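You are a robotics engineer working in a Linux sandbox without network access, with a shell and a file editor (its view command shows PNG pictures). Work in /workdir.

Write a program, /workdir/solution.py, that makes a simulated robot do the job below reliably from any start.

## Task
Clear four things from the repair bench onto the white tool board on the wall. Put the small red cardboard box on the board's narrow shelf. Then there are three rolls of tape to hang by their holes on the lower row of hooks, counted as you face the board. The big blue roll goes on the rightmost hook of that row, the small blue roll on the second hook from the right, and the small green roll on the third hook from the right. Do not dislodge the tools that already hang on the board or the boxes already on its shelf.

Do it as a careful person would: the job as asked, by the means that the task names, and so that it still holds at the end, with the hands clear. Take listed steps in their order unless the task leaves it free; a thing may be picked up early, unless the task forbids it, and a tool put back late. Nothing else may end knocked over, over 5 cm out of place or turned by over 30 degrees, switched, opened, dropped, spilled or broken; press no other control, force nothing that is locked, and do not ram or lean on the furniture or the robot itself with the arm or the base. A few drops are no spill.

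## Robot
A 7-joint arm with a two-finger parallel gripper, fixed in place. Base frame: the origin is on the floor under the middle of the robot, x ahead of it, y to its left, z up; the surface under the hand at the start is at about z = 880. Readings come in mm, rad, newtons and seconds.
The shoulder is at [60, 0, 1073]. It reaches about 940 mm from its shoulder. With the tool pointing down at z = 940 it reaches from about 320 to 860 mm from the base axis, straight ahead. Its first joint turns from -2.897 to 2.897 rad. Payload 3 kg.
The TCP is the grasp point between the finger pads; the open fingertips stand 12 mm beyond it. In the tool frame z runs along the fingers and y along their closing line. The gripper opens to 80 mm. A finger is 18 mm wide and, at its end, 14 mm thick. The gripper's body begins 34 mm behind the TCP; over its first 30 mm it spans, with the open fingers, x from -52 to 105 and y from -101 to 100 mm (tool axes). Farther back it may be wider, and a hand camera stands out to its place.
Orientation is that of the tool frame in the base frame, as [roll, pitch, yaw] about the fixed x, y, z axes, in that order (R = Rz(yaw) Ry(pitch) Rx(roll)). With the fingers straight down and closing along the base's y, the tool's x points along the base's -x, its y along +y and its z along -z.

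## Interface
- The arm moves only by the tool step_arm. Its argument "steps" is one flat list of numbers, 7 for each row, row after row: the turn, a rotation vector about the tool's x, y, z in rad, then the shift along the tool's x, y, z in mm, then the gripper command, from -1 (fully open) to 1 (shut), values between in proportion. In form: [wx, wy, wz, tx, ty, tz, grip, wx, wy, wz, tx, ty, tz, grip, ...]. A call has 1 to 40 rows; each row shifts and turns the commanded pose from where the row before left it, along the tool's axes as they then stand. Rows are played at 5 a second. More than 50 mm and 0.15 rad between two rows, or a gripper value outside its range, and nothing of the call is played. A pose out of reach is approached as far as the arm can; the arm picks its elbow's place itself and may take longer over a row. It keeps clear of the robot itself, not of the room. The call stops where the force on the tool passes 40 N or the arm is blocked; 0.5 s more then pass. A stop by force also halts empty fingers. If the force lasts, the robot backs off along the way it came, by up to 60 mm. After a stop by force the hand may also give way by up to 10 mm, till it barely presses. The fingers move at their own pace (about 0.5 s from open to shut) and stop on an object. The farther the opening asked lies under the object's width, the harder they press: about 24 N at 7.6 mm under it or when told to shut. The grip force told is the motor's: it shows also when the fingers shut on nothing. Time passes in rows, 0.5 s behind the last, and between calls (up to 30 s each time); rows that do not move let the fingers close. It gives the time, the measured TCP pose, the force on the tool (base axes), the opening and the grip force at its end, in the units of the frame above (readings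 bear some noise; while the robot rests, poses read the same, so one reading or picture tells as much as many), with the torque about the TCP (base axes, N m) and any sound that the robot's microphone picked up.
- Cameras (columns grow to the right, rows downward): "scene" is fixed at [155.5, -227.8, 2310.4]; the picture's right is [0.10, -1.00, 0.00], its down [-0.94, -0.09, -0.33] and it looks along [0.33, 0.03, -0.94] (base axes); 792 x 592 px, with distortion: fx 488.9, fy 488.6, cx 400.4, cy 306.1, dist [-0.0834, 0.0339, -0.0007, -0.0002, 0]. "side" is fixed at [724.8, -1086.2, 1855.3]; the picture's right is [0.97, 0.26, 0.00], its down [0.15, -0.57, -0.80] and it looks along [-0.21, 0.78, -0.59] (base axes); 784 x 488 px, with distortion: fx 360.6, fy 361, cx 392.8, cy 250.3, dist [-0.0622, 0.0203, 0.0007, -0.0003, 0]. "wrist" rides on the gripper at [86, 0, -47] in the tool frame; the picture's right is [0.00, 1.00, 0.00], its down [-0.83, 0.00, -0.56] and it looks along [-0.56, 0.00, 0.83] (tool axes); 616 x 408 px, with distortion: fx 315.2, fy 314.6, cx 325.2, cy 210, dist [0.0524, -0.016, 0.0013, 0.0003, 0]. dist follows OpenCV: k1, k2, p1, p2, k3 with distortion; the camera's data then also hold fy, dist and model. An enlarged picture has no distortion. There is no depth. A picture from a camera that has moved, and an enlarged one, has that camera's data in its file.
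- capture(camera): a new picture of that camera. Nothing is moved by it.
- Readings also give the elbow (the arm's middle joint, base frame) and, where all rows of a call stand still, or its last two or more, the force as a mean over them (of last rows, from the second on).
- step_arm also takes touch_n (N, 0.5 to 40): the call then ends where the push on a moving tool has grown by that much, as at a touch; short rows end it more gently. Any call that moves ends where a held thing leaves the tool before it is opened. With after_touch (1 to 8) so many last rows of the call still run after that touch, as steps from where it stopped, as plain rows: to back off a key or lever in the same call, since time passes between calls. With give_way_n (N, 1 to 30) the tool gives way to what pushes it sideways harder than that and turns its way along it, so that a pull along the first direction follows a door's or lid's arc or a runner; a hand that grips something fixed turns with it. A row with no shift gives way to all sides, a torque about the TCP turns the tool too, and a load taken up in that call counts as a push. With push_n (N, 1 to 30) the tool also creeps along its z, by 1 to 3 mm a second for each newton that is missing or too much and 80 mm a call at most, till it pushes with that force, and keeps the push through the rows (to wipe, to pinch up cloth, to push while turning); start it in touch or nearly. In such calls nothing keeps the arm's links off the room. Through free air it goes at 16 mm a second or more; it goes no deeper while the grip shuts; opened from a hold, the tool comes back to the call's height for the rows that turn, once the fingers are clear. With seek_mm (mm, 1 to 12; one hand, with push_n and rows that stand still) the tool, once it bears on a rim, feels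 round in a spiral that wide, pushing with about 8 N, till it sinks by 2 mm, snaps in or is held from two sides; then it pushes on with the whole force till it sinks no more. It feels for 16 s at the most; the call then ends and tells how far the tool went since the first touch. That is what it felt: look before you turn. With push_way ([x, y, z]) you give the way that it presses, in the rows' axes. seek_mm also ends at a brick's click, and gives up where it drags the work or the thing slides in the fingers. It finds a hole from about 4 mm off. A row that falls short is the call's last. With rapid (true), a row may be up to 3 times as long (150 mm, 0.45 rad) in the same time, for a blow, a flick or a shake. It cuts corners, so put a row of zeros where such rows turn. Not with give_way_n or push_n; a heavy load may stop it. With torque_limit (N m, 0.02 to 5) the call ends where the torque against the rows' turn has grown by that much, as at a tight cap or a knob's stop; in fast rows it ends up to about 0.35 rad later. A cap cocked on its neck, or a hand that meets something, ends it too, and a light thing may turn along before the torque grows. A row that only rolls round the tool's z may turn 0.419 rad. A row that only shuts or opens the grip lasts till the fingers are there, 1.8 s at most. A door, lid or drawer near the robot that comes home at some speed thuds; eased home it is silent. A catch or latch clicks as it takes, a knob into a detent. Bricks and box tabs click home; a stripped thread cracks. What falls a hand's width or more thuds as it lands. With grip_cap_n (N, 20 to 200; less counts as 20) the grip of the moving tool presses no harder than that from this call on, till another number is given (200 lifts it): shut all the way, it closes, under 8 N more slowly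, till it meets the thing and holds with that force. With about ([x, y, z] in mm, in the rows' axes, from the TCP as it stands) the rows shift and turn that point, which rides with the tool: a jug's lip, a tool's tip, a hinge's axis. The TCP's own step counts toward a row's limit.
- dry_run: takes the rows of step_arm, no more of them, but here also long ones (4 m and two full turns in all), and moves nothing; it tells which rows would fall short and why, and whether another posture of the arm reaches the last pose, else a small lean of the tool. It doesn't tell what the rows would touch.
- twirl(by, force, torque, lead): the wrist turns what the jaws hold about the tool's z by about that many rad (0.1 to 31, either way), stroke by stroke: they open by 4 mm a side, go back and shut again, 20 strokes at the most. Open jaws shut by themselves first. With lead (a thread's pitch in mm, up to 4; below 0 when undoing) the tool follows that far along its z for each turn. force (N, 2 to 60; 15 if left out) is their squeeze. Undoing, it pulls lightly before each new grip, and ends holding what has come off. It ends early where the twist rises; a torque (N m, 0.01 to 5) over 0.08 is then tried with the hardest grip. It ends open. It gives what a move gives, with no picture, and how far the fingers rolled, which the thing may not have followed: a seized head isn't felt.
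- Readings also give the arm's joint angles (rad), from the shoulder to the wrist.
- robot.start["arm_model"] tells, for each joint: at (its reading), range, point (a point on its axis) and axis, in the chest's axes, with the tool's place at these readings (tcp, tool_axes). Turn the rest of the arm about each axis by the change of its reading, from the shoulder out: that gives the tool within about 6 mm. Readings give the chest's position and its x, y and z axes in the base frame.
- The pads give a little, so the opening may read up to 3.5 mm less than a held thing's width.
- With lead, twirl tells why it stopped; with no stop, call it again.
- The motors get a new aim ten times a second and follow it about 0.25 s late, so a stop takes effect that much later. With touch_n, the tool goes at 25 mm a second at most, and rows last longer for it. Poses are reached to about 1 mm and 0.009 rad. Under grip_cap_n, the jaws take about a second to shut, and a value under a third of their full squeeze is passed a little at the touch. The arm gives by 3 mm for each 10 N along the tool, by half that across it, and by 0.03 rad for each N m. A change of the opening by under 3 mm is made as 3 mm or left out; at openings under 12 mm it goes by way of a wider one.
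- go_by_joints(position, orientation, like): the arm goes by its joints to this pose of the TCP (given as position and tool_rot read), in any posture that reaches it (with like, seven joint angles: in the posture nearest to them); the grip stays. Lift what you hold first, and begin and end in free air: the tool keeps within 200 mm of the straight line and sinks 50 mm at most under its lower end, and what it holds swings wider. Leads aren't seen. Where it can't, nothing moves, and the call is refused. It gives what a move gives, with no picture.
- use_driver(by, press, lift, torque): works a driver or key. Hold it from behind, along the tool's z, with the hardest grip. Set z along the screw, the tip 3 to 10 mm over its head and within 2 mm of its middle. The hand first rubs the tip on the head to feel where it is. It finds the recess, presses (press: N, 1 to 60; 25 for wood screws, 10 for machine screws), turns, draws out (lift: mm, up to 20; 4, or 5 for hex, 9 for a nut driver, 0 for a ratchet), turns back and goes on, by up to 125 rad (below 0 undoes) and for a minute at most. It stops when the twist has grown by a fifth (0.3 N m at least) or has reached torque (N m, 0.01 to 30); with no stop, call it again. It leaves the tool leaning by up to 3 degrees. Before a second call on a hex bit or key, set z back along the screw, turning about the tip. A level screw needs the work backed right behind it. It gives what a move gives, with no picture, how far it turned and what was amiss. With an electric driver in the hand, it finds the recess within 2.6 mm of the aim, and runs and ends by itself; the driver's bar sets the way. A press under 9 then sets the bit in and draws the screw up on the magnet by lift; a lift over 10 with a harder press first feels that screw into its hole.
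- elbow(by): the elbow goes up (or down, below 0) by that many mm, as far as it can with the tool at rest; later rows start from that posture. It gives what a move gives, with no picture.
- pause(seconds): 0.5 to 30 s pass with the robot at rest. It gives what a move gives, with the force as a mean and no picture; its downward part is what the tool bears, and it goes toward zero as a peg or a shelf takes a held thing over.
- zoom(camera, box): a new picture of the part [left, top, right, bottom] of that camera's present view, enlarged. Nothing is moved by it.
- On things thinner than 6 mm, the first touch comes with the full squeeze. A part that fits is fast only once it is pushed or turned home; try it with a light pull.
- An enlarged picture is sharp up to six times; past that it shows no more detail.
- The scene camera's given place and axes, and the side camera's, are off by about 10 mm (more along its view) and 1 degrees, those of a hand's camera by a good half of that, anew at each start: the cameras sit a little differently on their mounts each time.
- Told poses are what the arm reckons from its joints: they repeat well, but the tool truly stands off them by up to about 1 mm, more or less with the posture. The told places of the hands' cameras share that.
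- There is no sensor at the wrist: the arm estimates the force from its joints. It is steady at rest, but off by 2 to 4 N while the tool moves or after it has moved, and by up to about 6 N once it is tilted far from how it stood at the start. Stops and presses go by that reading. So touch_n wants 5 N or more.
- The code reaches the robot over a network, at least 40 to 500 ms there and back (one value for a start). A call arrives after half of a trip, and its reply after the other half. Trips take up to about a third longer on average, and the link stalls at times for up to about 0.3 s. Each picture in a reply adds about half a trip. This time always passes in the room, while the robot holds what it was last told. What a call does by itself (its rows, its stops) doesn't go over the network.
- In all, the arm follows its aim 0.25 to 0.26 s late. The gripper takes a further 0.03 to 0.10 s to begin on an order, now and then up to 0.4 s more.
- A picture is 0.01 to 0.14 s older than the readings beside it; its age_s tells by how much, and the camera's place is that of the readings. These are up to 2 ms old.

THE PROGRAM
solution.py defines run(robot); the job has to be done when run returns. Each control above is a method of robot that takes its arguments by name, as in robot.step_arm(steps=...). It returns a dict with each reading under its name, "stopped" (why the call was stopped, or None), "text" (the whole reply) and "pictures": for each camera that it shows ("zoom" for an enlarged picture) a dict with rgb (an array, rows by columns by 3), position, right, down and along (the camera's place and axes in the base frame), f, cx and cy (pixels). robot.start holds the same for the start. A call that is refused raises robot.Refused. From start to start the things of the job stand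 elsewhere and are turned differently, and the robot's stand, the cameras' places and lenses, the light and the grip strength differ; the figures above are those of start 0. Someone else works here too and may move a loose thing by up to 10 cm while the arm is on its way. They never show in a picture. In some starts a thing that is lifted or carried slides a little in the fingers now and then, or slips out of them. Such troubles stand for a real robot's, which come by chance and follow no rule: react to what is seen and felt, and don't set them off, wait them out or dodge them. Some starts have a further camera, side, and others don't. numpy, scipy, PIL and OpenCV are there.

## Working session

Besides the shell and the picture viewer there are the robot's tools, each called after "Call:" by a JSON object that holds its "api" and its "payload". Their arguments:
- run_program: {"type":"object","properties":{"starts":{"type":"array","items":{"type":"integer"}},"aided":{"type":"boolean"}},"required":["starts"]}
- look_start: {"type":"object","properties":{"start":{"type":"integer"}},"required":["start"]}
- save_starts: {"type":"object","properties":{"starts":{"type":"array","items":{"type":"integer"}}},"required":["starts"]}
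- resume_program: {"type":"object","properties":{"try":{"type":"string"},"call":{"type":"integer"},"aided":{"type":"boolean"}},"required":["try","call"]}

Start 0 reads:
time_s: 0.0
position: [570.1, 57.1, 1306.3]
tool_rot: [-3.142, 0.0, 3.141]
wrist_force: [0.0, 0.0, 0.0]
wrist_torque: [0.0, 0.0, 0.0]
width: 79.9
grip_force: 0.1
joint angles: [0.103, -0.101, 0.009, 1.58, 0.002, 1.663, 0.112]
elbow: [110.2, 6.0, 1396.1]
chest position: [-0.1, 0.2, 1072.9]
chest axes: [[1.0, 0.0, 0.0], [0.0, 1.0, 0.0], [0.0, 0.0, 1.0]]
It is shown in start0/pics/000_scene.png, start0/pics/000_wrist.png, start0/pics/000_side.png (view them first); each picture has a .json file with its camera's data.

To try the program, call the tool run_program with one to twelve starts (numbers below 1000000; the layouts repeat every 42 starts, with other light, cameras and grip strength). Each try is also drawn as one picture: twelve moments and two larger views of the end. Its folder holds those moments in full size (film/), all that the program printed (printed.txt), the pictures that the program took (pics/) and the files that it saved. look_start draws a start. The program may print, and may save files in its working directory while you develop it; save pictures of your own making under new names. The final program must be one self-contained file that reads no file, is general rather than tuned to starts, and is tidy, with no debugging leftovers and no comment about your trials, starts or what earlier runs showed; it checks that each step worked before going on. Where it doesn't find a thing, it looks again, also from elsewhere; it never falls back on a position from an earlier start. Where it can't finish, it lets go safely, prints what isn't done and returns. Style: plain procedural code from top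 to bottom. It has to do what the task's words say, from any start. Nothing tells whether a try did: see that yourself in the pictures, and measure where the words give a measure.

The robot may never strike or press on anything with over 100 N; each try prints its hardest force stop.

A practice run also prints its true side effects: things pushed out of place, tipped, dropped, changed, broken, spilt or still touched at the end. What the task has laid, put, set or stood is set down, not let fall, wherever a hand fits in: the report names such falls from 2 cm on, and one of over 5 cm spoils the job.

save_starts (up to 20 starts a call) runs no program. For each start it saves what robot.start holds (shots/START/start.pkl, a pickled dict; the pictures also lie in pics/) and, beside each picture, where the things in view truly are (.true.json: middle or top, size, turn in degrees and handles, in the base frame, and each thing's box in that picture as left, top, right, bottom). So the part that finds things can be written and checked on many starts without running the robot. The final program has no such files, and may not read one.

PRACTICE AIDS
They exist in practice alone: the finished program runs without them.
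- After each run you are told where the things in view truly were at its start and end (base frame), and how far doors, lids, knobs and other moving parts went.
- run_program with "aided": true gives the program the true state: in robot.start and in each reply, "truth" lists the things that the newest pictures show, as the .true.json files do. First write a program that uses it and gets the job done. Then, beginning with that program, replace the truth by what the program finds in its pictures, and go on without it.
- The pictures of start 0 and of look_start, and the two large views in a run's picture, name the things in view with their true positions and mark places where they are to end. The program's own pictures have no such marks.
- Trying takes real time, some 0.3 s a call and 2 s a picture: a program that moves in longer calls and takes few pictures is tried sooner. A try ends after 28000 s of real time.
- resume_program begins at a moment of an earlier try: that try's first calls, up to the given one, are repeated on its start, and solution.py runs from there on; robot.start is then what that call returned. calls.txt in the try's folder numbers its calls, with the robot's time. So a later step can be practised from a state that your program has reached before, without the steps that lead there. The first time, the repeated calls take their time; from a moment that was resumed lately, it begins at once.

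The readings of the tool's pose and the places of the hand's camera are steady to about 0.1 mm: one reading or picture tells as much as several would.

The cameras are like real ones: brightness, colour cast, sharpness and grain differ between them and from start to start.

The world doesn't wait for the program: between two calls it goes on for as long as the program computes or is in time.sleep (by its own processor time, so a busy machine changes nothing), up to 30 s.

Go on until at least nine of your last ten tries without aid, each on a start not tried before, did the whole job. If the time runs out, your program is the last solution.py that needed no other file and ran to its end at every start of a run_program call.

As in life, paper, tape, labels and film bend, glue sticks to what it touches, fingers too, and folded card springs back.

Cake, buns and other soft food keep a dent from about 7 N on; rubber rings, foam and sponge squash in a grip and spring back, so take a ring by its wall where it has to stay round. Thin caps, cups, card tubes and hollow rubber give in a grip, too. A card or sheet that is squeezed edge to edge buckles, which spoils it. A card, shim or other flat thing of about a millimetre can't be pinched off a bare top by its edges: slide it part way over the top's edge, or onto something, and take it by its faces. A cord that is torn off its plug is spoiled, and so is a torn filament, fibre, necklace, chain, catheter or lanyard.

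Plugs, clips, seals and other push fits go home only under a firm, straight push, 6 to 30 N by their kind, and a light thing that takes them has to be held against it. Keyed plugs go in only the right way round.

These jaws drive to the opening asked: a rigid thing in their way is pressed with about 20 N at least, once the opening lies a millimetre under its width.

```bash
cd /workdir; ls -laR . | head -50; for f in start0/pics/*.json; do echo $f; cat $f; echo; done; nproc; free -g; python3 -c "import numpy, scipy, cv2, PIL, sys; print(sys.version, numpy.__version__, scipy.__version__, cv2.__version__, PIL.__version__)"; pip list 2>/dev/null
```

```text
.:
total 16
drwxr-xr-x  4 agent agent 4096 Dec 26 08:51 .
drwxr-xr-x 22 root  root  4096 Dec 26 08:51 ..
drwxr-xr-x  2 agent agent 4096 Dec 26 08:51 pics
drwxr-xr-x  3 agent agent 4096 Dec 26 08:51 start0

./pics:
total 8
drwxr-xr-x 2 agent agent 4096 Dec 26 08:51 .
drwxr-xr-x 4 agent agent 4096 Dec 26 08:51 ..

./start0:
total 12
drwxr-xr-x 3 agent agent 4096 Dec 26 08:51 .
drwxr-xr-x 4 agent agent 4096 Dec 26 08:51 ..
drwxr-xr-x 2 agent agent 4096 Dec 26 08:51 pics

./start0/pics:
total 1488
drwxr-xr-x 2 agent agent   4096 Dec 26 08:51 .
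drwxr-xr-x 3 agent agent   4096 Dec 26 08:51 ..
-rw-r--r-- 1 agent agent    275 Jan  1  1970 000_scene.json
-rw-r--r-- 1 agent agent 694854 Jan  1  1970 000_scene.png
-rw-r--r-- 1 agent agent    275 Jan  1  1970 000_side.json
-rw-r--r-- 1 agent agent 543048 Jan  1  1970 000_side.png
-rw-r--r-- 1 agent agent    269 Jan  1  1970 000_wrist.json
-rw-r--r-- 1 agent agent 260312 Jan  1  1970 000_wrist.png
start0/pics/000_scene.json
{"position": [155.5, -227.8, 2310.4], "right": [0.0975, -0.9952, 0.0], "down": [-0.9386, -0.092, -0.3326], "along": [0.331, 0.0324, -0.9431], "f": 488.9, "cx": 400.4, "cy": 306.1, "fy": 488.6, "dist": [-0.0834, 0.0339, -0.0007, -0.0002, 0], "model": "radial", "age_s": 0.027}
start0/pics/000_side.json
{"position": [724.8, -1086.2, 1855.3], "right": [0.9668, 0.2554, 0.0], "down": [0.1519, -0.5749, -0.804], "along": [-0.2054, 0.7773, -0.5946], "f": 360.6, "cx": 392.8, "cy": 250.3, "fy": 361.0, "dist": [-0.0622, 0.0203, 0.0007, -0.0003, 0], "model": "radial", "age_s": 0.037}
start0/pics/000_wrist.json
{"position": [484.6, 57.2, 1353.3], "right": [-0.0005, 1.0, 0.0005], "down": [0.8258, 0.0002, 0.5639], "along": [0.5639, 0.0007, -0.8258], "f": 315.2, "cx": 325.2, "cy": 210.0, "fy": 314.6, "dist": [0.0524, -0.016, 0.0013, 0.0003, 0], "model": "radial", "age_s": 0.029}
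2
               total        used        free      shared  buff/cache   available
Mem:               3           0           3           0           0           3
Swap:              0           0           0
3.13.15 (main, Aug  5 2026, 12:25:43) [GCC 15.3.0] 2.3.5 1.16.1 4.12.0 12.3.0
```

View /workdir/start0/pics/000_scene.png

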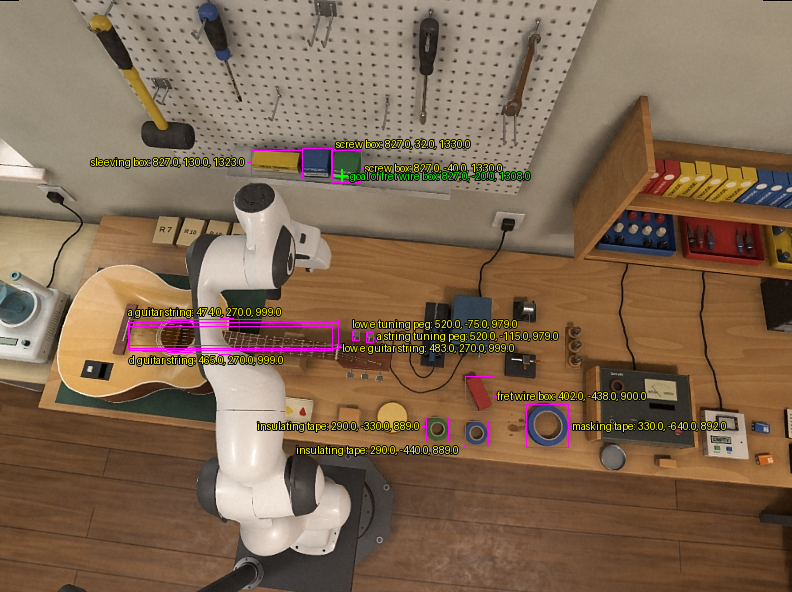

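View /workdir/start0/pics/000_wrist.png

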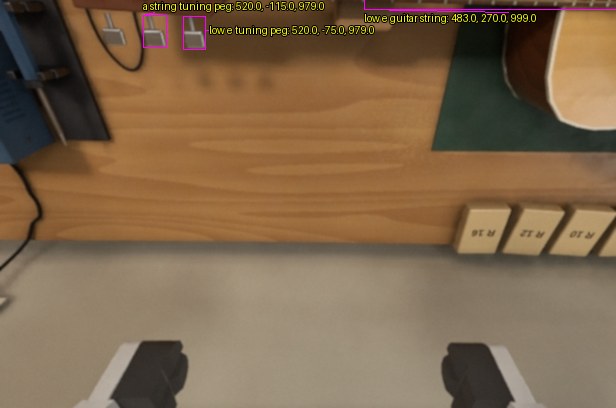

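View /workdir/start0/pics/000_side.png

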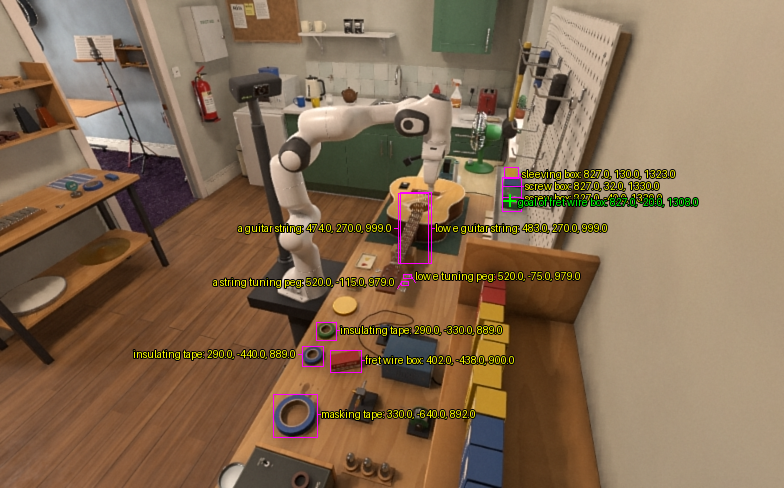

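Call:
{"api": "save_starts", "payload": {"starts": [0,1,2,3,4,5,6,7,8,9,10,11,12,13,14,15,16,17,18,19]}}

```text
shots/0: start.pkl, pics/000_scene.true.json, pics/000_wrist.true.json, pics/000_side.true.json
shots/1: start.pkl, pics/000_scene.true.json, pics/000_wrist.true.json, pics/000_side.true.json
shots/2: start.pkl, pics/000_scene.true.json, pics/000_wrist.true.json, pics/000_side.true.json
shots/3: start.pkl, pics/000_scene.true.json, pics/000_wrist.true.json, pics/000_side.true.json
shots/4: start.pkl, pics/000_scene.true.json, pics/000_wrist.true.json, pics/000_side.true.json
shots/5: start.pkl, pics/000_scene.true.json, pics/000_wrist.true.json, pics/000_side.true.json
shots/6: start.pkl, pics/000_scene.true.json, pics/000_wrist.true.json, pics/000_side.true.json
shots/7: start.pkl, pics/000_scene.true.json, pics/000_wrist.true.json, pics/000_side.true.json
shots/8: start.pkl, pics/000_scene.true.json, pics/000_wrist.true.json, pics/000_side.true.json
shots/9: start.pkl, pics/000_scene.true.json, pics/000_wrist.true.json, pics/000_side.true.json
shots/10: start.pkl, pics/000_scene.true.json, pics/000_wrist.true.json, pics/000_side.true.json
shots/11: start.pkl, pics/000_scene.true.json, pics/000_wrist.true.json, pics/000_side.true.json
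shots/12: start.pkl, pics/000_scene.true.json, pics/000_wrist.true.json, pics/000_side.true.json
shots/13: start.pkl, pics/000_scene.true.json, pics/000_wrist.true.json, pics/000_side.true.json
shots/14: start.pkl, pics/000_scene.true.json, pics/000_wrist.true.json, pics/000_side.true.json
shots/15: start.pkl, pics/000_scene.true.json, pics/000_wrist.true.json, pics/000_side.true.json
shots/16: start.pkl, pics/000_scene.true.json, pics/000_wrist.true.json, pics/000_side.true.json
shots/17: start.pkl, pics/000_scene.true.json, pics/000_wrist.true.json, pics/000_side.true.json
shots/18: start.pkl, pics/000_scene.true.json, pics/000_wrist.true.json, pics/000_side.true.json
shots/19: start.pkl, pics/000_scene.true.json, pics/000_wrist.true.json, pics/000_side.true.json
```

Call:
{"api": "look_start", "payload": {"start": 1}}

```text
time_s: 0.0
position: [569.7, -60.0, 1306.5]
tool_rot: [3.142, 0.0, -3.141]
wrist_force: [0.0, 0.0, 0.0]
wrist_torque: [0.0, 0.0, 0.0]
width: 80.0
grip_force: 0.0
joint angles: [-0.056, -0.101, -0.058, 1.58, -0.007, 1.663, -0.112]
elbow: [110.0, -6.9, 1396.2]
chest position: [0.1, -0.2, 1073.0]
chest axes: [[1.0, 0.0, 0.0], [0.0, 1.0, 0.0], [0.0, 0.0, 1.0]]
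pictures: runs/002_start1/pics/000_scene.png, runs/002_start1/pics/000_wrist.png, runs/002_start1/pics/000_side.png
```

```bash
cd /workdir; ls shots/0 shots/0/pics; cat shots/0/pics/000_scene.true.json; echo; python3 -c "
import pickle
s=pickle.load(open('shots/0/start.pkl','rb'))
for k,v in s.items():
    if k=='pictures':
        for c,p in v.items():
            print(c,{kk:(vv if kk!='rgb' else vv.shape) for kk,vv in p.items()})
    else: print(k,repr(v))
"
```

```text
shots/0:
pics
start.pkl

shots/0/pics:
000_scene.json
000_scene.png
000_scene.true.json
000_side.json
000_side.png
000_side.true.json
000_wrist.json
000_wrist.png
000_wrist.true.json
{"time_s": 0.0, "things": [{"name": "fret wire box", "centre": [402.0, -438.0, 900.0], "size": [90.0, 40.0, 40.0], "yaw": -152.0, "tilt": 0, "foot_top_z": [880.0, 920.0], "box": [465, 376, 493, 411]}, {"name": "tool board shelf", "top": [827.0, -20.0, 1308.0], "size": [532.0, 90.0], "yaw": -90.0}, {"name": "insulating tape", "centre": [290.0, -330.0, 889.0], "size": [62.0, 62.0, 19.0], "yaw": 90.0, "tilt": 0, "foot_top_z": [880.0, 899.0], "box": [426, 417, 448, 441]}, {"name": "bottom second tool board hook", "top": [826.0, 94.0, 1503.0], "size": [6.0, 38.0], "yaw": -90.0}, {"name": "insulating tape", "centre": [290.0, -440.0, 889.0], "size": [62.0, 62.0, 19.0], "yaw": 90.0, "tilt": 0, "foot_top_z": [880.0, 899.0], "box": [465, 421, 488, 445]}, {"name": "bottom third tool board hook", "top": [826.0, -134.0, 1503.0], "size": [6.0, 38.0], "yaw": -90.0}, {"name": "masking tape", "centre": [330.0, -640.0, 892.0], "size": [112.0, 112.0, 25.0], "yaw": 90.0, "tilt": 0, "foot_top_z": [880.0, 905.0], "box": [526, 404, 568, 447]}, {"name": "bottom right tool board hook", "top": [819.0, -388.0, 1503.0], "size": [6.0, 42.0], "yaw":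 -90.0}, {"name": "screw box", "centre": [827.0, 32.0, 1330.0], "size": [60.0, 50.0, 45.0], "yaw": -87.0, "tilt": 0, "foot_top_z": [1308.0, 1353.0], "box": [302, 148, 332, 179]}, {"name": "sleeving box", "centre": [827.0, 130.0, 1323.0], "size": [110.0, 40.0, 30.0], "yaw": -89.0, "tilt": 0, "foot_top_z": [1308.0, 1338.0], "box": [251, 150, 302, 175]}, {"name": "screw box", "centre": [827.0, -40.0, 1330.0], "size": [60.0, 50.0, 45.0], "yaw": -93.0, "tilt": 0, "foot_top_z": [1308.0, 1353.0], "box": [331, 150, 361, 182]}, {"name": "low e tuning peg", "centre": [520.0, -75.0, 979.0], "handles": [[521.0, -75.0, 979.0]], "moves": "turns", "axis": [1.0, 0.0, 0.0], "pivot": [500.0, -75.0, 979.0], "now": -0.0, "shut_open": [0.0, 360.0], "box": [352, 331, 359, 340]}, {"name": "a string tuning peg", "centre": [520.0, -115.0, 979.0], "handles": [[521.0, -115.0, 979.0]], "moves": "turns", "axis": [1.0, 0.0, 0.0], "pivot": [500.0, -115.0, 979.0], "now": -0.0, "shut_open": [0.0, 360.0], "box": [366, 332, 373, 342]}, {"name": "low e guitar string", "centre": [483.0, 270.0, 999.0], "moves": "turns", "axis": [0.0, 0.0, 1.0], "pivot": [478.0, -32.0, 997.0], "now": 0.0, "shut_open": [-1.0, 1.0], "box": [129, 319, 338, 345]}, {"name": "a guitar string", "centre": [474.0, 270.0, 999.0], "moves": "turns", "axis": [0.0, 0.0, 1.0], "pivot": [471.0, -32.0, 997.0], "now": 0.0, "shut_open": [-1.0, 1.0], "box": [128, 322, 338, 348]}, {"name": "d guitar string", "centre": [465.0, 270.0, 999.0], "moves": "turns", "axis": [0.0, 0.0, 1.0], "pivot": [464.0, -32.0, 997.0], "now": 0.0, "shut_open": [-1.0, 1.0], "box": [129, 326, 332, 350]}]}
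stopped None
text 'time_s: 0.0\nposition: [570.1, 57.1, 1306.3]\ntool_rot: [-3.142, 0.0, 3.141]\nwrist_force: [0.0, 0.0, 0.0]\nwrist_torque: [0.0, 0.0, 0.0]\nwidth: 79.9\ngrip_force: 0.1\njoint angles: [0.103, -0.101, 0.009, 1.58, 0.002, 1.663, 0.112]\nelbow: [110.2, 6.0, 1396.1]\nchest position: [-0.1, 0.2, 1072.9]\nchest axes: [[1.0, 0.0, 0.0], [0.0, 1.0, 0.0], [0.0, 0.0, 1.0]]'
time_s 0.0
position [570.1, 57.1, 1306.3]
tool_rot [-3.142, 0.0, 3.141]
wrist_force [0.0, 0.0, 0.0]
wrist_torque [0.0, 0.0, 0.0]
width 79.9
grip_force 0.1
joint angles [0.103, -0.101, 0.009, 1.58, 0.002, 1.663, 0.112]
elbow [110.2, 6.0, 1396.1]
chest position [-0.1, 0.2, 1072.9]
chest axes [[1.0, 0.0, 0.0], [0.0, 1.0, 0.0], [0.0, 0.0, 1.0]]
scene {'position': array([ 155.5, -227.8, 2310.4]), 'right': array([ 0.0975, -0.9952,  0.    ]), 'down': array([-0.9386, -0.092 , -0.3326]), 'along': array([ 0.331 ,  0.0324, -0.9431]), 'f': 488.9, 'cx': 400.4, 'cy': 306.1, 'fy': 488.6, 'dist': array([-0.0834,  0.0339, -0.0007, -0.0002,  0.    ]), 'model': 'radial', 'age_s': 0.027, 'rgb': (592, 792, 3)}
wrist {'position': array([ 484.6,   57.2, 1353.3]), 'right': array([-5.e-04,  1.e+00,  5.e-04]), 'down': array([8.258e-01, 2.000e-04, 5.639e-01]), 'along': array([ 5.639e-01,  7.000e-04, -8.258e-01]), 'f': 315.2, 'cx': 325.2, 'cy': 210.0, 'fy': 314.6, 'dist': array([ 0.0524, -0.016 ,  0.0013,  0.0003,  0.    ]), 'model': 'radial', 'age_s': 0.029, 'rgb': (408, 616, 3)}
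side {'position': array([  724.8, -1086.2,  1855.3]), 'right': array([0.9668, 0.2554, 0.    ]), 'down': array([ 0.1519, -0.5749, -0.804 ]), 'along': array([-0.2054,  0.7773, -0.5946]), 'f': 360.6, 'cx': 392.8, 'cy': 250.3, 'fy': 361.0, 'dist': array([-0.0622,  0.0203,  0.0007, -0.0003,  0.    ]), 'model': 'radial', 'age_s': 0.037, 'rgb': (488, 784, 3)}
arm_model {'at': [0.1021, -0.10053, 0.0089, 1.57882, 0.00087, 1.66312, 0.111], 'range': [[-2.86234, 2.86234], [-1.72788, 1.72788], [-2.86234, 2.86234], [0.10472, 3.03687], [-2.86234, 2.86234], [-0.57596, 3.12414], [-3.64774, 2.07694]], 'point': [[60.0, 0.0, 0.0], [60.0, 0.0, 0.0], [28.5, -3.2, 314.4], [110.0, 5.9, 322.7], [482.4, 47.5, 440.3], [482.4, 47.5, 440.3], [569.9, 57.2, 333.3]], 'axis': [[0.0, 0.0, 1.0], [-0.1019, 0.9948, 0.0], [-0.0998, -0.0102, 0.995], [-0.1108, 0.9938, -0.0009], [0.9896, 0.1104, 0.0924], [-0.1109, 0.9938, 0.0], [0.0003, 0.0, -1.0]], 'slides': [False, False, False, False, False, False, False], 'tcp': [570.0, 57.2, 233.3], 'tool_axes': [[-1.0, -0.0001, -0.0003], [-0.0001, 1.0, 0.0], [0.0003, 0.0, -1.0]]}
```

```bash
cd /workdir; python3 -c "
import pickle, json, numpy as np, cv2
ims=[]
for i in range(20):
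    s=pickle.load(open(f'shots/{i}/start.pkl','rb'))
    p=s['pictures']['scene']
    print(i, list(s['pictures']), s['position'], p['position'], p['along'], p['f'], p['rgb'].shape)
    im=cv2.resize(p['rgb'],(640,480),interpolation=cv2.INTER_AREA)
    cv2.putText(im,str(i),(5,30),0,1,(255,0,0),2)
    ims.append(im)
for k in range(0,20,6):
    sub=ims[k:k+6]
    while len(sub)<6: sub.append(np.zeros_like(ims[0]))
    m=np.vstack([np.hstack(sub[:3]),np.hstack(sub[3:])])
    cv2.imwrite(f'pics/m{k}.png',m[:,:,::-1])
"
```

```text
0 ['scene', 'wrist', 'side'] [570.1, 57.1, 1306.3] [ 155.5 -227.8 2310.4] [ 0.331   0.0324 -0.9431] 488.9 (592, 792, 3)
1 ['scene', 'wrist', 'side'] [569.7, -60.0, 1306.5] [ 232.6  -99.4 2289.1] [ 0.2506  0.2988 -0.9208] 480.2 (592, 792, 3)
2 ['scene', 'wrist', 'side'] [559.9, -116.7, 1306.2] [ 164.4  -25.7 2309.3] [ 0.3382 -0.0352 -0.9404] 482.3 (592, 792, 3)
3 ['scene', 'wrist', 'side'] [562.7, 103.0, 1306.6] [ 215.7  710.3 2267.4] [ 0.1697 -0.227  -0.959 ] 443.4 (592, 792, 3)
4 ['scene', 'wrist', 'side'] [572.0, 30.8, 1306.5] [ 243.9  -69.  2296.7] [ 0.1841  0.3151 -0.931 ] 463.7 (592, 792, 3)
5 ['scene', 'wrist', 'side'] [557.3, -126.3, 1306.1] [ 706.3 -110.6 2327.7] [-0.0711  0.0446 -0.9965] 630.1 (592, 792, 3)
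6 ['scene', 'wrist', 'side'] [572.3, 30.5, 1306.4] [ 356.1   20.3 2332.4] [ 0.1375  0.2366 -0.9618] 449.7 (592, 792, 3)
7 ['scene', 'wrist', 'side'] [563.4, -101.4, 1306.1] [ 261.5  650.6 2304.1] [ 0.0746 -0.1317 -0.9885] 478.7 (592, 792, 3)
8 ['scene', 'wrist', 'side'] [567.1, -80.1, 1305.9] [  96.1 -282.9 2270.1] [ 0.3873  0.1667 -0.9068] 446.7 (592, 792, 3)
9 ['scene', 'wrist', 'side'] [571.6, -37.2, 1306.8] [ 629.7 -392.3 2274.8] [-0.0871  0.3229 -0.9424] 578.0 (592, 792, 3)
10 ['scene', 'wrist', 'side'] [572.2, -32.3, 1306.4] [ 261.  -332.8 2291. ] [ 0.2744  0.2412 -0.9309] 460.2 (592, 792, 3)
11 ['scene', 'wrist', 'side'] [562.3, -106.1, 1306.1] [ 199.8  566.7 2315.4] [ 0.2056 -0.1161 -0.9717] 536.0 (592, 792, 3)
12 ['scene', 'wrist', 'side'] [571.6, -35.0, 1306.1] [ 663.2  -90.7 2333.7] [-0.0348  0.113  -0.993 ] 565.2 (592, 792, 3)
13 ['scene', 'wrist', 'side'] [568.2, 71.8, 1306.2] [ 378.4   60.5 2335.1] [ 0.1287  0.2459 -0.9607] 411.6 (592, 792, 3)
14 ['scene', 'wrist', 'side'] [568.3, 70.4, 1306.4] [ 309.8  643.6 2295.7] [ 0.1131 -0.1596 -0.9807] 451.1 (592, 792, 3)
15 ['scene', 'wrist', 'side'] [559.7, 115.4, 1306.2] [ 378.3  -85.4 2280.4] [ 0.0766  0.379  -0.9222] 444.5 (592, 792, 3)
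16 ['scene', 'wrist', 'side'] [571.6, -37.8, 1306.0] [ 747.9 -311.1 2273.9] [-0.1764  0.3063 -0.9354] 616.7 (592, 792, 3)
17 ['scene', 'wrist', 'side'] [568.7, 67.0, 1306.1] [ 235.6  641.8 2285.7] [ 0.1694 -0.224  -0.9598] 485.9 (592, 792, 3)
18 ['scene', 'wrist', 'side'] [571.1, -47.2, 1306.6] [ 608.6 -405.4 2273.3] [-0.0839  0.3259 -0.9417] 579.6 (592, 792, 3)
19 ['scene', 'wrist', 'side'] [572.7, 23.1, 1306.2] [ 661.8  422.3 2310.4] [-0.1626 -0.0263 -0.9863] 655.9 (592, 792, 3)
```

View /workdir/pics/m0.png

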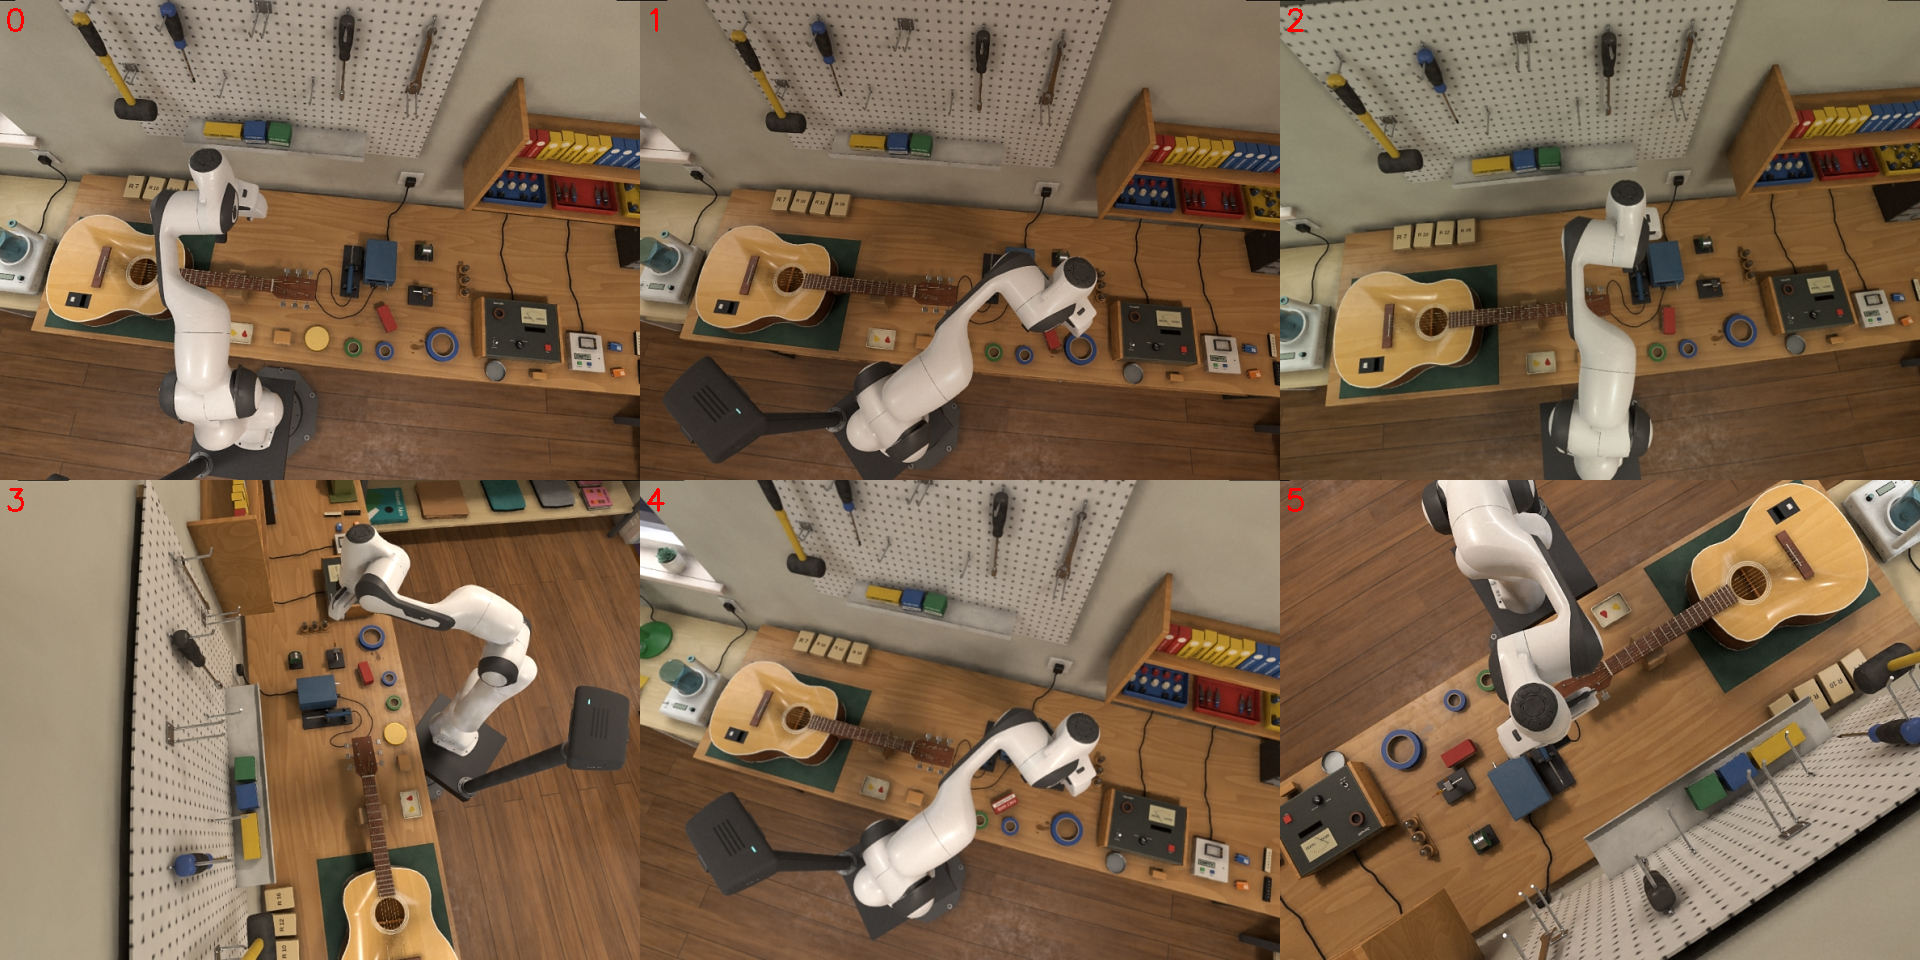

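View /workdir/pics/m6.png

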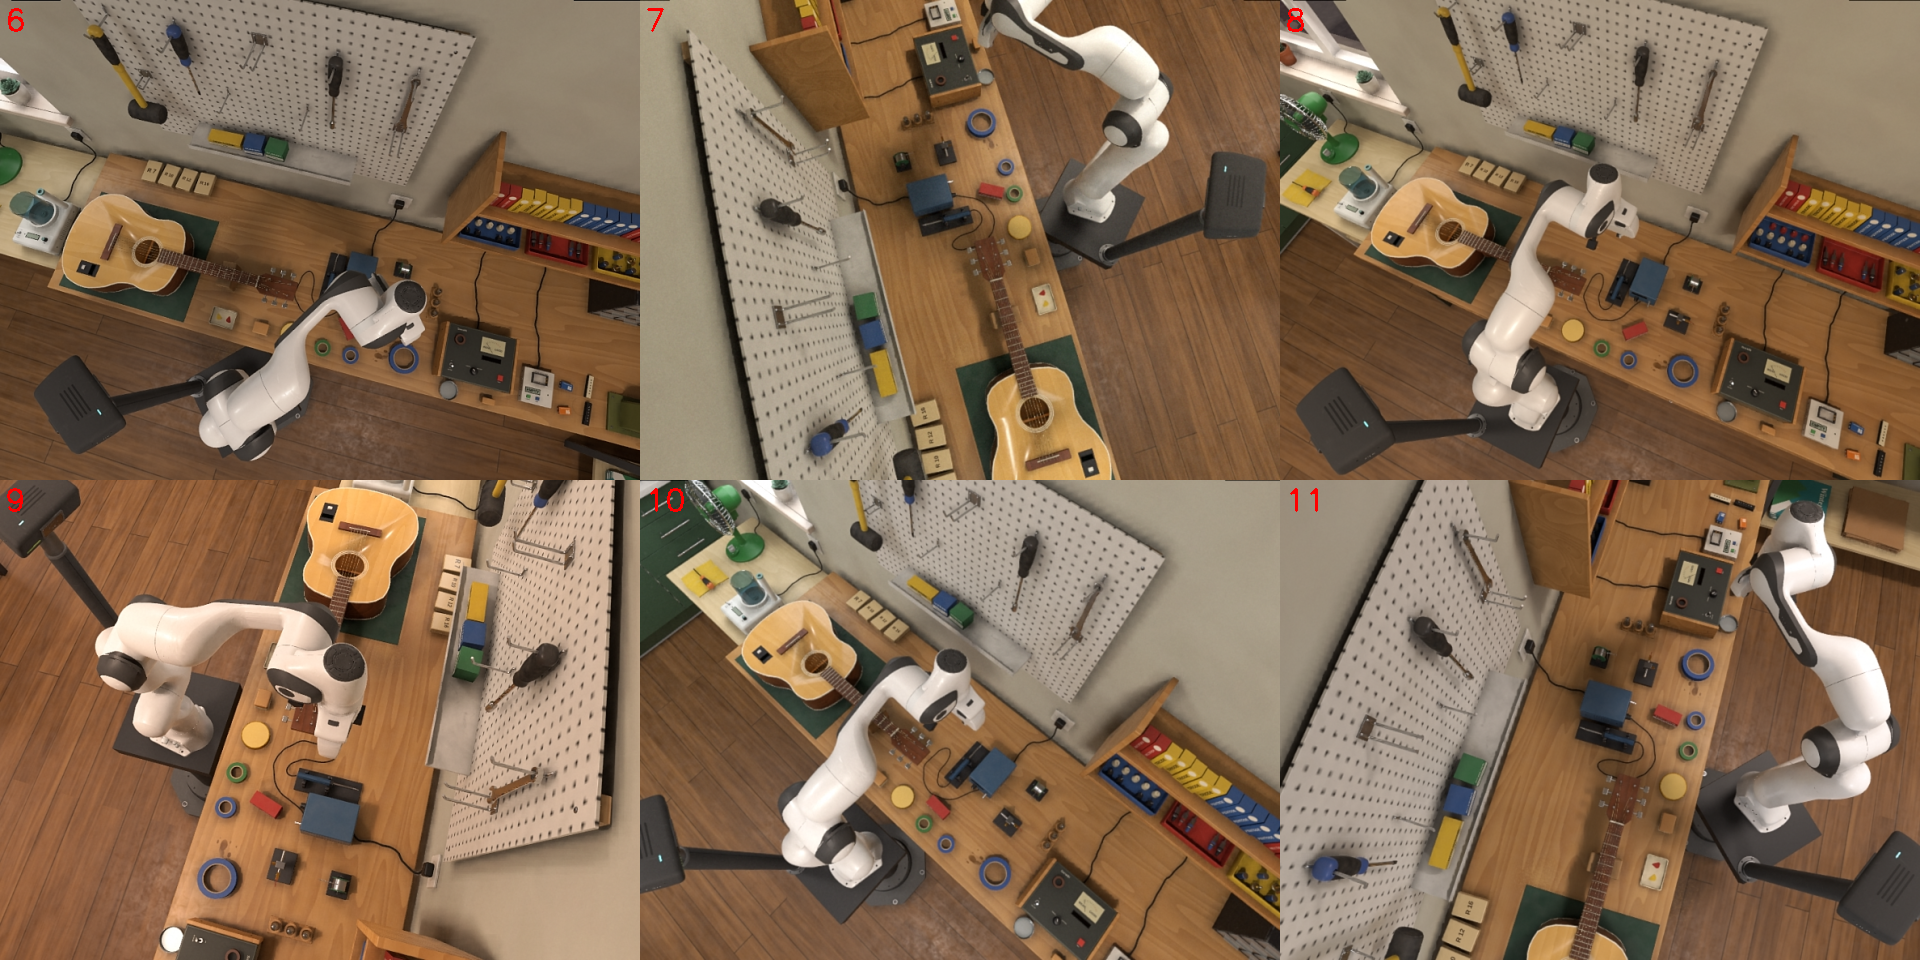

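View /workdir/pics/m12.png

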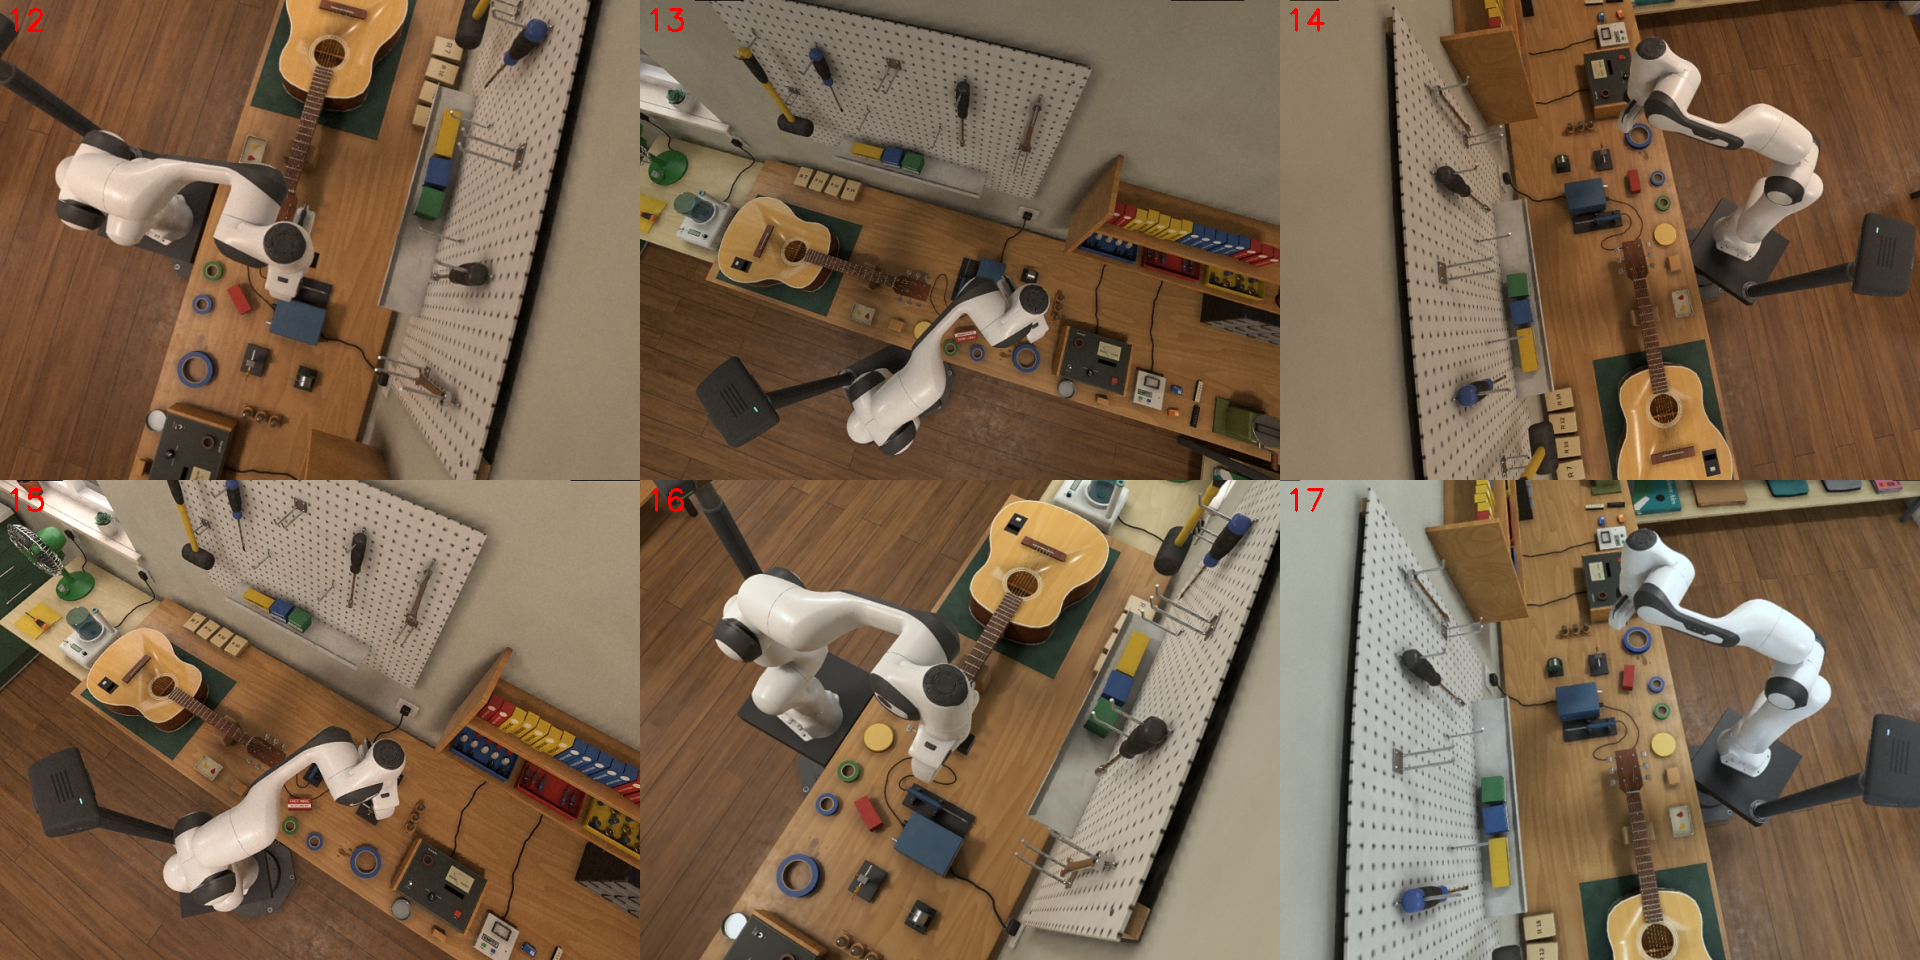

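```bash
cd /workdir; python3 -c "
import json
for i in range(20):
    seen={}
    for c in ['scene','side','wrist']:
        for t in json.load(open(f'shots/{i}/pics/000_{c}.true.json'))['things']:
            k=(t['name'],tuple(t.get('centre',t.get('top'))))
            seen.setdefault(k,(t,[]))[1].append(c[:2])
    print('--',i)
    for k,(t,cs) in sorted(seen.items()):
        if 'guitar' in k[0] or 'peg' in k[0] or 'screw box' in k[0] or 'sleev' in k[0]: continue
        print('  ',k[0],[int(v) for v in k[1]],t.get('size'),t.get('yaw'),cs)
" | head -120
```

```text
-- 0
   bottom right tool board hook [819, -388, 1503] [6.0, 42.0] -90.0 ['sc', 'si', 'wr']
   bottom second tool board hook [826, 94, 1503] [6.0, 38.0] -90.0 ['sc', 'si', 'wr']
   bottom third tool board hook [826, -134, 1503] [6.0, 38.0] -90.0 ['sc', 'si', 'wr']
   fret wire box [402, -438, 900] [90.0, 40.0, 40.0] -152.0 ['sc', 'si', 'wr']
   insulating tape [290, -440, 889] [62.0, 62.0, 19.0] 90.0 ['sc', 'si', 'wr']
   insulating tape [290, -330, 889] [62.0, 62.0, 19.0] 90.0 ['sc', 'si', 'wr']
   masking tape [330, -640, 892] [112.0, 112.0, 25.0] 90.0 ['sc', 'si', 'wr']
   tool board shelf [827, -20, 1308] [532.0, 90.0] -90.0 ['sc', 'si', 'wr']
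-- 1
   bottom right tool board hook [854, 305, 1503] [6.0, 42.0] -45.0 ['sc', 'si', 'wr']
   bottom second tool board hook [517, 651, 1503] [6.0, 38.0] -45.0 ['sc', 'si', 'wr']
   bottom third tool board hook [679, 489, 1503] [6.0, 38.0] -45.0 ['sc', 'si', 'wr']
   clamped jack plug [755, -48, 921] [105.0, 70.0, 82.0] -45.0 ['sc', 'si', 'wr']
   fret wire box [632, -116, 900] [90.0, 40.0, 40.0] -114.0 ['sc', 'si', 'wr']
   insulating tape [438, -28, 889] [62.0, 62.0, 19.0] 135.0 ['sc', 'si', 'wr']
   insulating tape [516, -106, 889] [62.0, 62.0, 19.0] 135.0 ['sc', 'si', 'wr']
   iron temperature knob [633, 96, 915] None None ['sc', 'si', 'wr']
   masking tape [686, -219, 892] [112.0, 112.0, 25.0] 135.0 ['sc', 'si', 'wr']
   soldering iron [612, 192, 929] [186.0, 23.0, 24.0] 45.0 ['sc', 'si', 'wr']
   soldering station switch [669, 57, 917] None None ['sc', 'si', 'wr']
   tool board shelf [599, 571, 1308] [532.0, 90.0] -45.0 ['sc', 'si', 'wr']
-- 2
   bottom right tool board hook [819, -288, 1503] [6.0, 42.0] -90.0 ['sc', 'si', 'wr']
   bottom second tool board hook [826, 194, 1503] [6.0, 38.0] -90.0 ['sc', 'si', 'wr']
   bottom third tool board hook [826, -34, 1503] [6.0, 38.0] -90.0 ['sc', 'si', 'wr']
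   fret wire box [394, -286, 900] [90.0, 40.0, 40.0] 173.0 ['sc', 'si', 'wr']
   insulating tape [290, -340, 889] [62.0, 62.0, 19.0] 90.0 ['sc', 'si', 'wr']
   insulating tape [290, -230, 889] [62.0, 62.0, 19.0] 90.0 ['sc', 'si', 'wr']
   masking tape [330, -540, 892] [112.0, 112.0, 25.0] 90.0 ['sc', 'si', 'wr']
   soldering iron [568, -197, 929] [186.0, 23.0, 24.0] 0.0 ['sc', 'si', 'wr']
   tool board shelf [827, 80, 1308] [532.0, 90.0] -90.0 ['sc', 'si', 'wr']
-- 3
   bottom right tool board hook [712, 446, 1503] [6.0, 42.0] -45.0 ['sc', 'si', 'wr']
   bottom second tool board hook [376, 792, 1503] [6.0, 38.0] -45.0 ['sc', 'si', 'wr']
   bottom third tool board hook [537, 630, 1503] [6.0, 38.0] -45.0 ['sc', 'si', 'wr']
   boxed valve [879, 207, 1480] [30.0, 30.0, 80.0] -45.0 ['sc', 'si', 'wr']
   boxed valve [901, 185, 1480] [30.0, 30.0, 80.0] -45.0 ['sc', 'si', 'wr']
   boxed valve [922, 162, 1480] [30.0, 30.0, 80.0] -45.0 ['sc', 'si', 'wr']
   fret wire box [465, 81, 900] [90.0, 40.0, 40.0] -35.0 ['sc', 'si', 'wr']
   insulating tape [297, 113, 889] [62.0, 62.0, 19.0] 135.0 ['sc', 'si', 'wr']
   insulating tape [375, 35, 889] [62.0, 62.0, 19.0] 135.0 ['sc', 'si', 'wr']
   masking tape [544, -78, 892] [112.0, 112.0, 25.0] 135.0 ['sc', 'si', 'wr']
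   soldering station switch [528, 198, 917] None None ['sc', 'si', 'wr']
   spare knob [894, 191, 1212] [22.0, 21.0, 16.0] -23.0 ['sc', 'si', 'wr']
   spare knob [920, 165, 1212] [22.0, 21.0, 16.0] -73.0 ['sc', 'si', 'wr']
   spare knob [920, 218, 1212] [22.0, 21.0, 16.0] 169.0 ['sc', 'si', 'wr']
   spare knob [946, 192, 1212] [22.0, 21.0, 16.0] -116.0 ['sc', 'si', 'wr']
   tool board shelf [457, 712, 1308] [532.0, 90.0] -45.0 ['sc', 'si', 'wr']
-- 4
   bottom right tool board hook [783, 375, 1503] [6.0, 42.0] -45.0 ['sc', 'si', 'wr']
   bottom second tool board hook [447, 721, 1503] [6.0, 38.0] -45.0 ['sc', 'si', 'wr']
   bottom third tool board hook [608, 560, 1503] [6.0, 38.0] -45.0 ['sc', 'si', 'wr']
   boxed valve [950, 136, 1480] [30.0, 30.0, 80.0] -45.0 ['sc', 'si', 'wr']
   clamped jack plug [684, 23, 921] [105.0, 70.0, 82.0] -45.0 ['sc', 'si', 'wr']
   fret wire box [471, 44, 900] [90.0, 40.0, 40.0] 178.0 ['sc', 'si', 'wr']
   insulating tape [362, 38, 889] [62.0, 62.0, 19.0] 136.0 ['sc', 'si', 'wr']
   insulating tape [445, -35, 889] [62.0, 62.0, 19.0] 135.0 ['sc', 'si', 'wr']
   iron temperature knob [563, 167, 915] None None ['sc', 'si', 'wr']
   masking tape [615, -148, 892] [112.0, 112.0, 25.0] 135.0 ['sc', 'si', 'wr']
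   soldering iron [541, 262, 929] [186.0, 23.0, 24.0] 45.0 ['sc', 'si', 'wr']
   soldering station [589, 221, 922] [190.0, 205.0, 85.0] -45.0 ['sc', 'si', 'wr']
   soldering station switch [598, 127, 917] None None ['sc', 'si', 'wr']
   spare knob [965, 120, 1212] [22.0, 21.0, 16.0] -23.0 ['sc', 'si', 'wr']
   spare knob [990, 94, 1212] [22.0, 21.0, 16.0] -73.0 ['sc', 'si', 'wr']
   tool board shelf [528, 641, 1308] [532.0, 90.0] -45.0 ['sc', 'si', 'wr']
-- 5
   bottom right tool board hook [819, -288, 1503] [6.0, 42.0] -90.0 ['sc', 'si', 'wr']
   bottom second tool board hook [826, 194, 1503] [6.0, 38.0] -90.0 ['sc', 'si', 'wr']
   bottom third tool board hook [826, -34, 1503] [6.0, 38.0] -90.0 ['sc', 'si', 'wr']
   fret wire box [429, -403, 900] [90.0, 40.0, 40.0] 90.0 ['sc', 'si', 'wr']
   insulating tape [290, -340, 889] [62.0, 62.0, 19.0] 90.0 ['sc', 'si', 'wr']
   insulating tape [290, -230, 889] [62.0, 62.0, 19.0] 90.0 ['sc', 'si', 'wr']
   masking tape [330, -540, 892] [112.0, 112.0, 25.0] 90.0 ['sc', 'si', 'wr']
   soldering iron [568, -197, 929] [186.0, 23.0, 24.0] 0.0 ['sc', 'si', 'wr']
   tool board shelf [827, 80, 1308] [532.0, 90.0] -90.0 ['sc', 'si', 'wr']
-- 6
   bottom right tool board hook [783, 375, 1503] [6.0, 42.0] -45.0 ['sc', 'si', 'wr']
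   bottom second tool board hook [447, 721, 1503] [6.0, 38.0] -45.0 ['sc', 'si', 'wr']
   bottom third tool board hook [608, 560, 1503] [6.0, 38.0] -45.0 ['sc', 'si', 'wr']
   boxed valve [950, 136, 1480] [30.0, 30.0, 80.0] -45.0 ['sc', 'si', 'wr']
   clamped jack plug [684, 23, 921] [105.0, 70.0, 82.0] -45.0 ['sc', 'si', 'wr']
   fret wire box [490, 60, 900] [90.0, 40.0, 40.0] -98.0 ['sc', 'si', 'wr']
   insulating tape [368, 42, 889] [62.0, 62.0, 19.0] 135.0 ['sc', 'si', 'wr']
   insulating tape [445, -35, 889] [62.0, 62.0, 19.0] 135.0 ['sc', 'si', 'wr']
   iron temperature knob [563, 167, 915] None None ['sc', 'si', 'wr']
   masking tape [615, -148, 892] [112.0, 112.0, 25.0] 135.0 ['sc', 'si', 'wr']
   soldering iron [541, 262, 929] [186.0, 23.0, 24.0] 45.0 ['sc', 'si', 'wr']
   soldering station [589, 221, 922] [190.0, 205.0, 85.0] -45.0 ['sc', 'si', 'wr']
   soldering station switch [598, 127, 917] None None ['sc', 'si', 'wr']
   spare knob [965, 120, 1212] [22.0, 21.0, 16.0] -23.0 ['sc', 'si', 'wr']
   spare knob [990, 94, 1212] [22.0, 21.0, 16.0] -73.0 ['sc', 'si', 'wr']
   tool board shelf [528, 641, 1308] [532.0, 90.0] -45.0 ['sc', 'si', 'wr']
-- 7
   bottom right tool board hook [712, 517, 1503] [6.0, 42.0] -45.0 ['sc', 'si', 'wr']
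   bottom second tool board hook [376, 863, 1503] [6.0, 38.0] -45.0 ['sc', 'si', 'wr']
   bottom third tool board hook [537, 701, 1503] [6.0, 38.0] -45.0 ['sc', 'si', 'wr']
   fret wire box [377, 221, 900] [90.0, 40.0, 40.0] 16.0 ['sc', 'si', 'wr']
   insulating tape [297, 184, 889] [62.0, 62.0, 19.0] 135.0 ['sc', 'si', 'wr']
   insulating tape [375, 106, 889] [62.0, 62.0, 19.0] 135.0 ['sc', 'si', 'wr']
   masking tape [544, -7, 892] [112.0, 112.0, 25.0] 135.0 ['sc', 'si', 'wr']
   solvent dish [628, -192, 889] [70.0, 68.0, 18.0] -45.0 ['sc', 'si', 'wr']
   tool board shelf [457, 783, 1308] [532.0, 90.0] -45.0 ['sc', 'si', 'wr']
   valve heater switch [669, -109, 972] None None ['sc', 'si', 'wr']
   valve test button [799, -240, 963] None None ['sc', 'si', 'wr']
   valve tester [778, -141, 927] [284.0, 204.0, 94.0] -45.0 ['sc', 'si', 'wr']
   valve type dial [728, -170, 969] None None ['sc', 'si', 'wr']
-- 8
   bottom right tool board hook [819, -238, 1503] [6.0, 42.0] -90.0 ['sc', 'si', 'wr']
   bottom second tool board hook [826, 244, 1503] [6.0, 38.0] -90.0 ['sc', 'si', 'wr']
   bottom third tool board hook [826, 16, 1503] [6.0, 38.0] -90.0 ['sc', 'si', 'wr']
   fret wire box [399, -272, 900] [90.0, 40.0, 40.0] 134.0 ['sc', 'si', 'wr']
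   insulating tape [290, -290, 889] [62.0, 62.0, 19.0] 90.0 ['sc', 'si', 'wr']
   insulating tape [290, -180, 889] [62.0, 62.0, 19.0] 90.0 ['sc', 'si', 'wr']
   masking tape [330, -490, 892] [112.0, 112.0, 25.0] 90.0 ['sc', 'si', 'wr']
   soldering iron [568, -147, 929] [186.0, 23.0, 24.0] 0.0 ['sc', 'si', 'wr']
   tool board shelf [827, 130, 1308] [532.0, 90.0] -90.0 ['sc', 'si', 'wr']
-- 9
   bottom right tool board hook [819, -188, 1503] [6.0, 42.0] -90.0 ['sc', 'si', 'wr']
   bottom second tool board hook [826, 294, 1503] [6.0, 38.0] -90.0 ['sc', 'si', 'wr']Exception ignored on flushing sys.stdout:
BrokenPipeError: [Errno 32] Broken pipe
```

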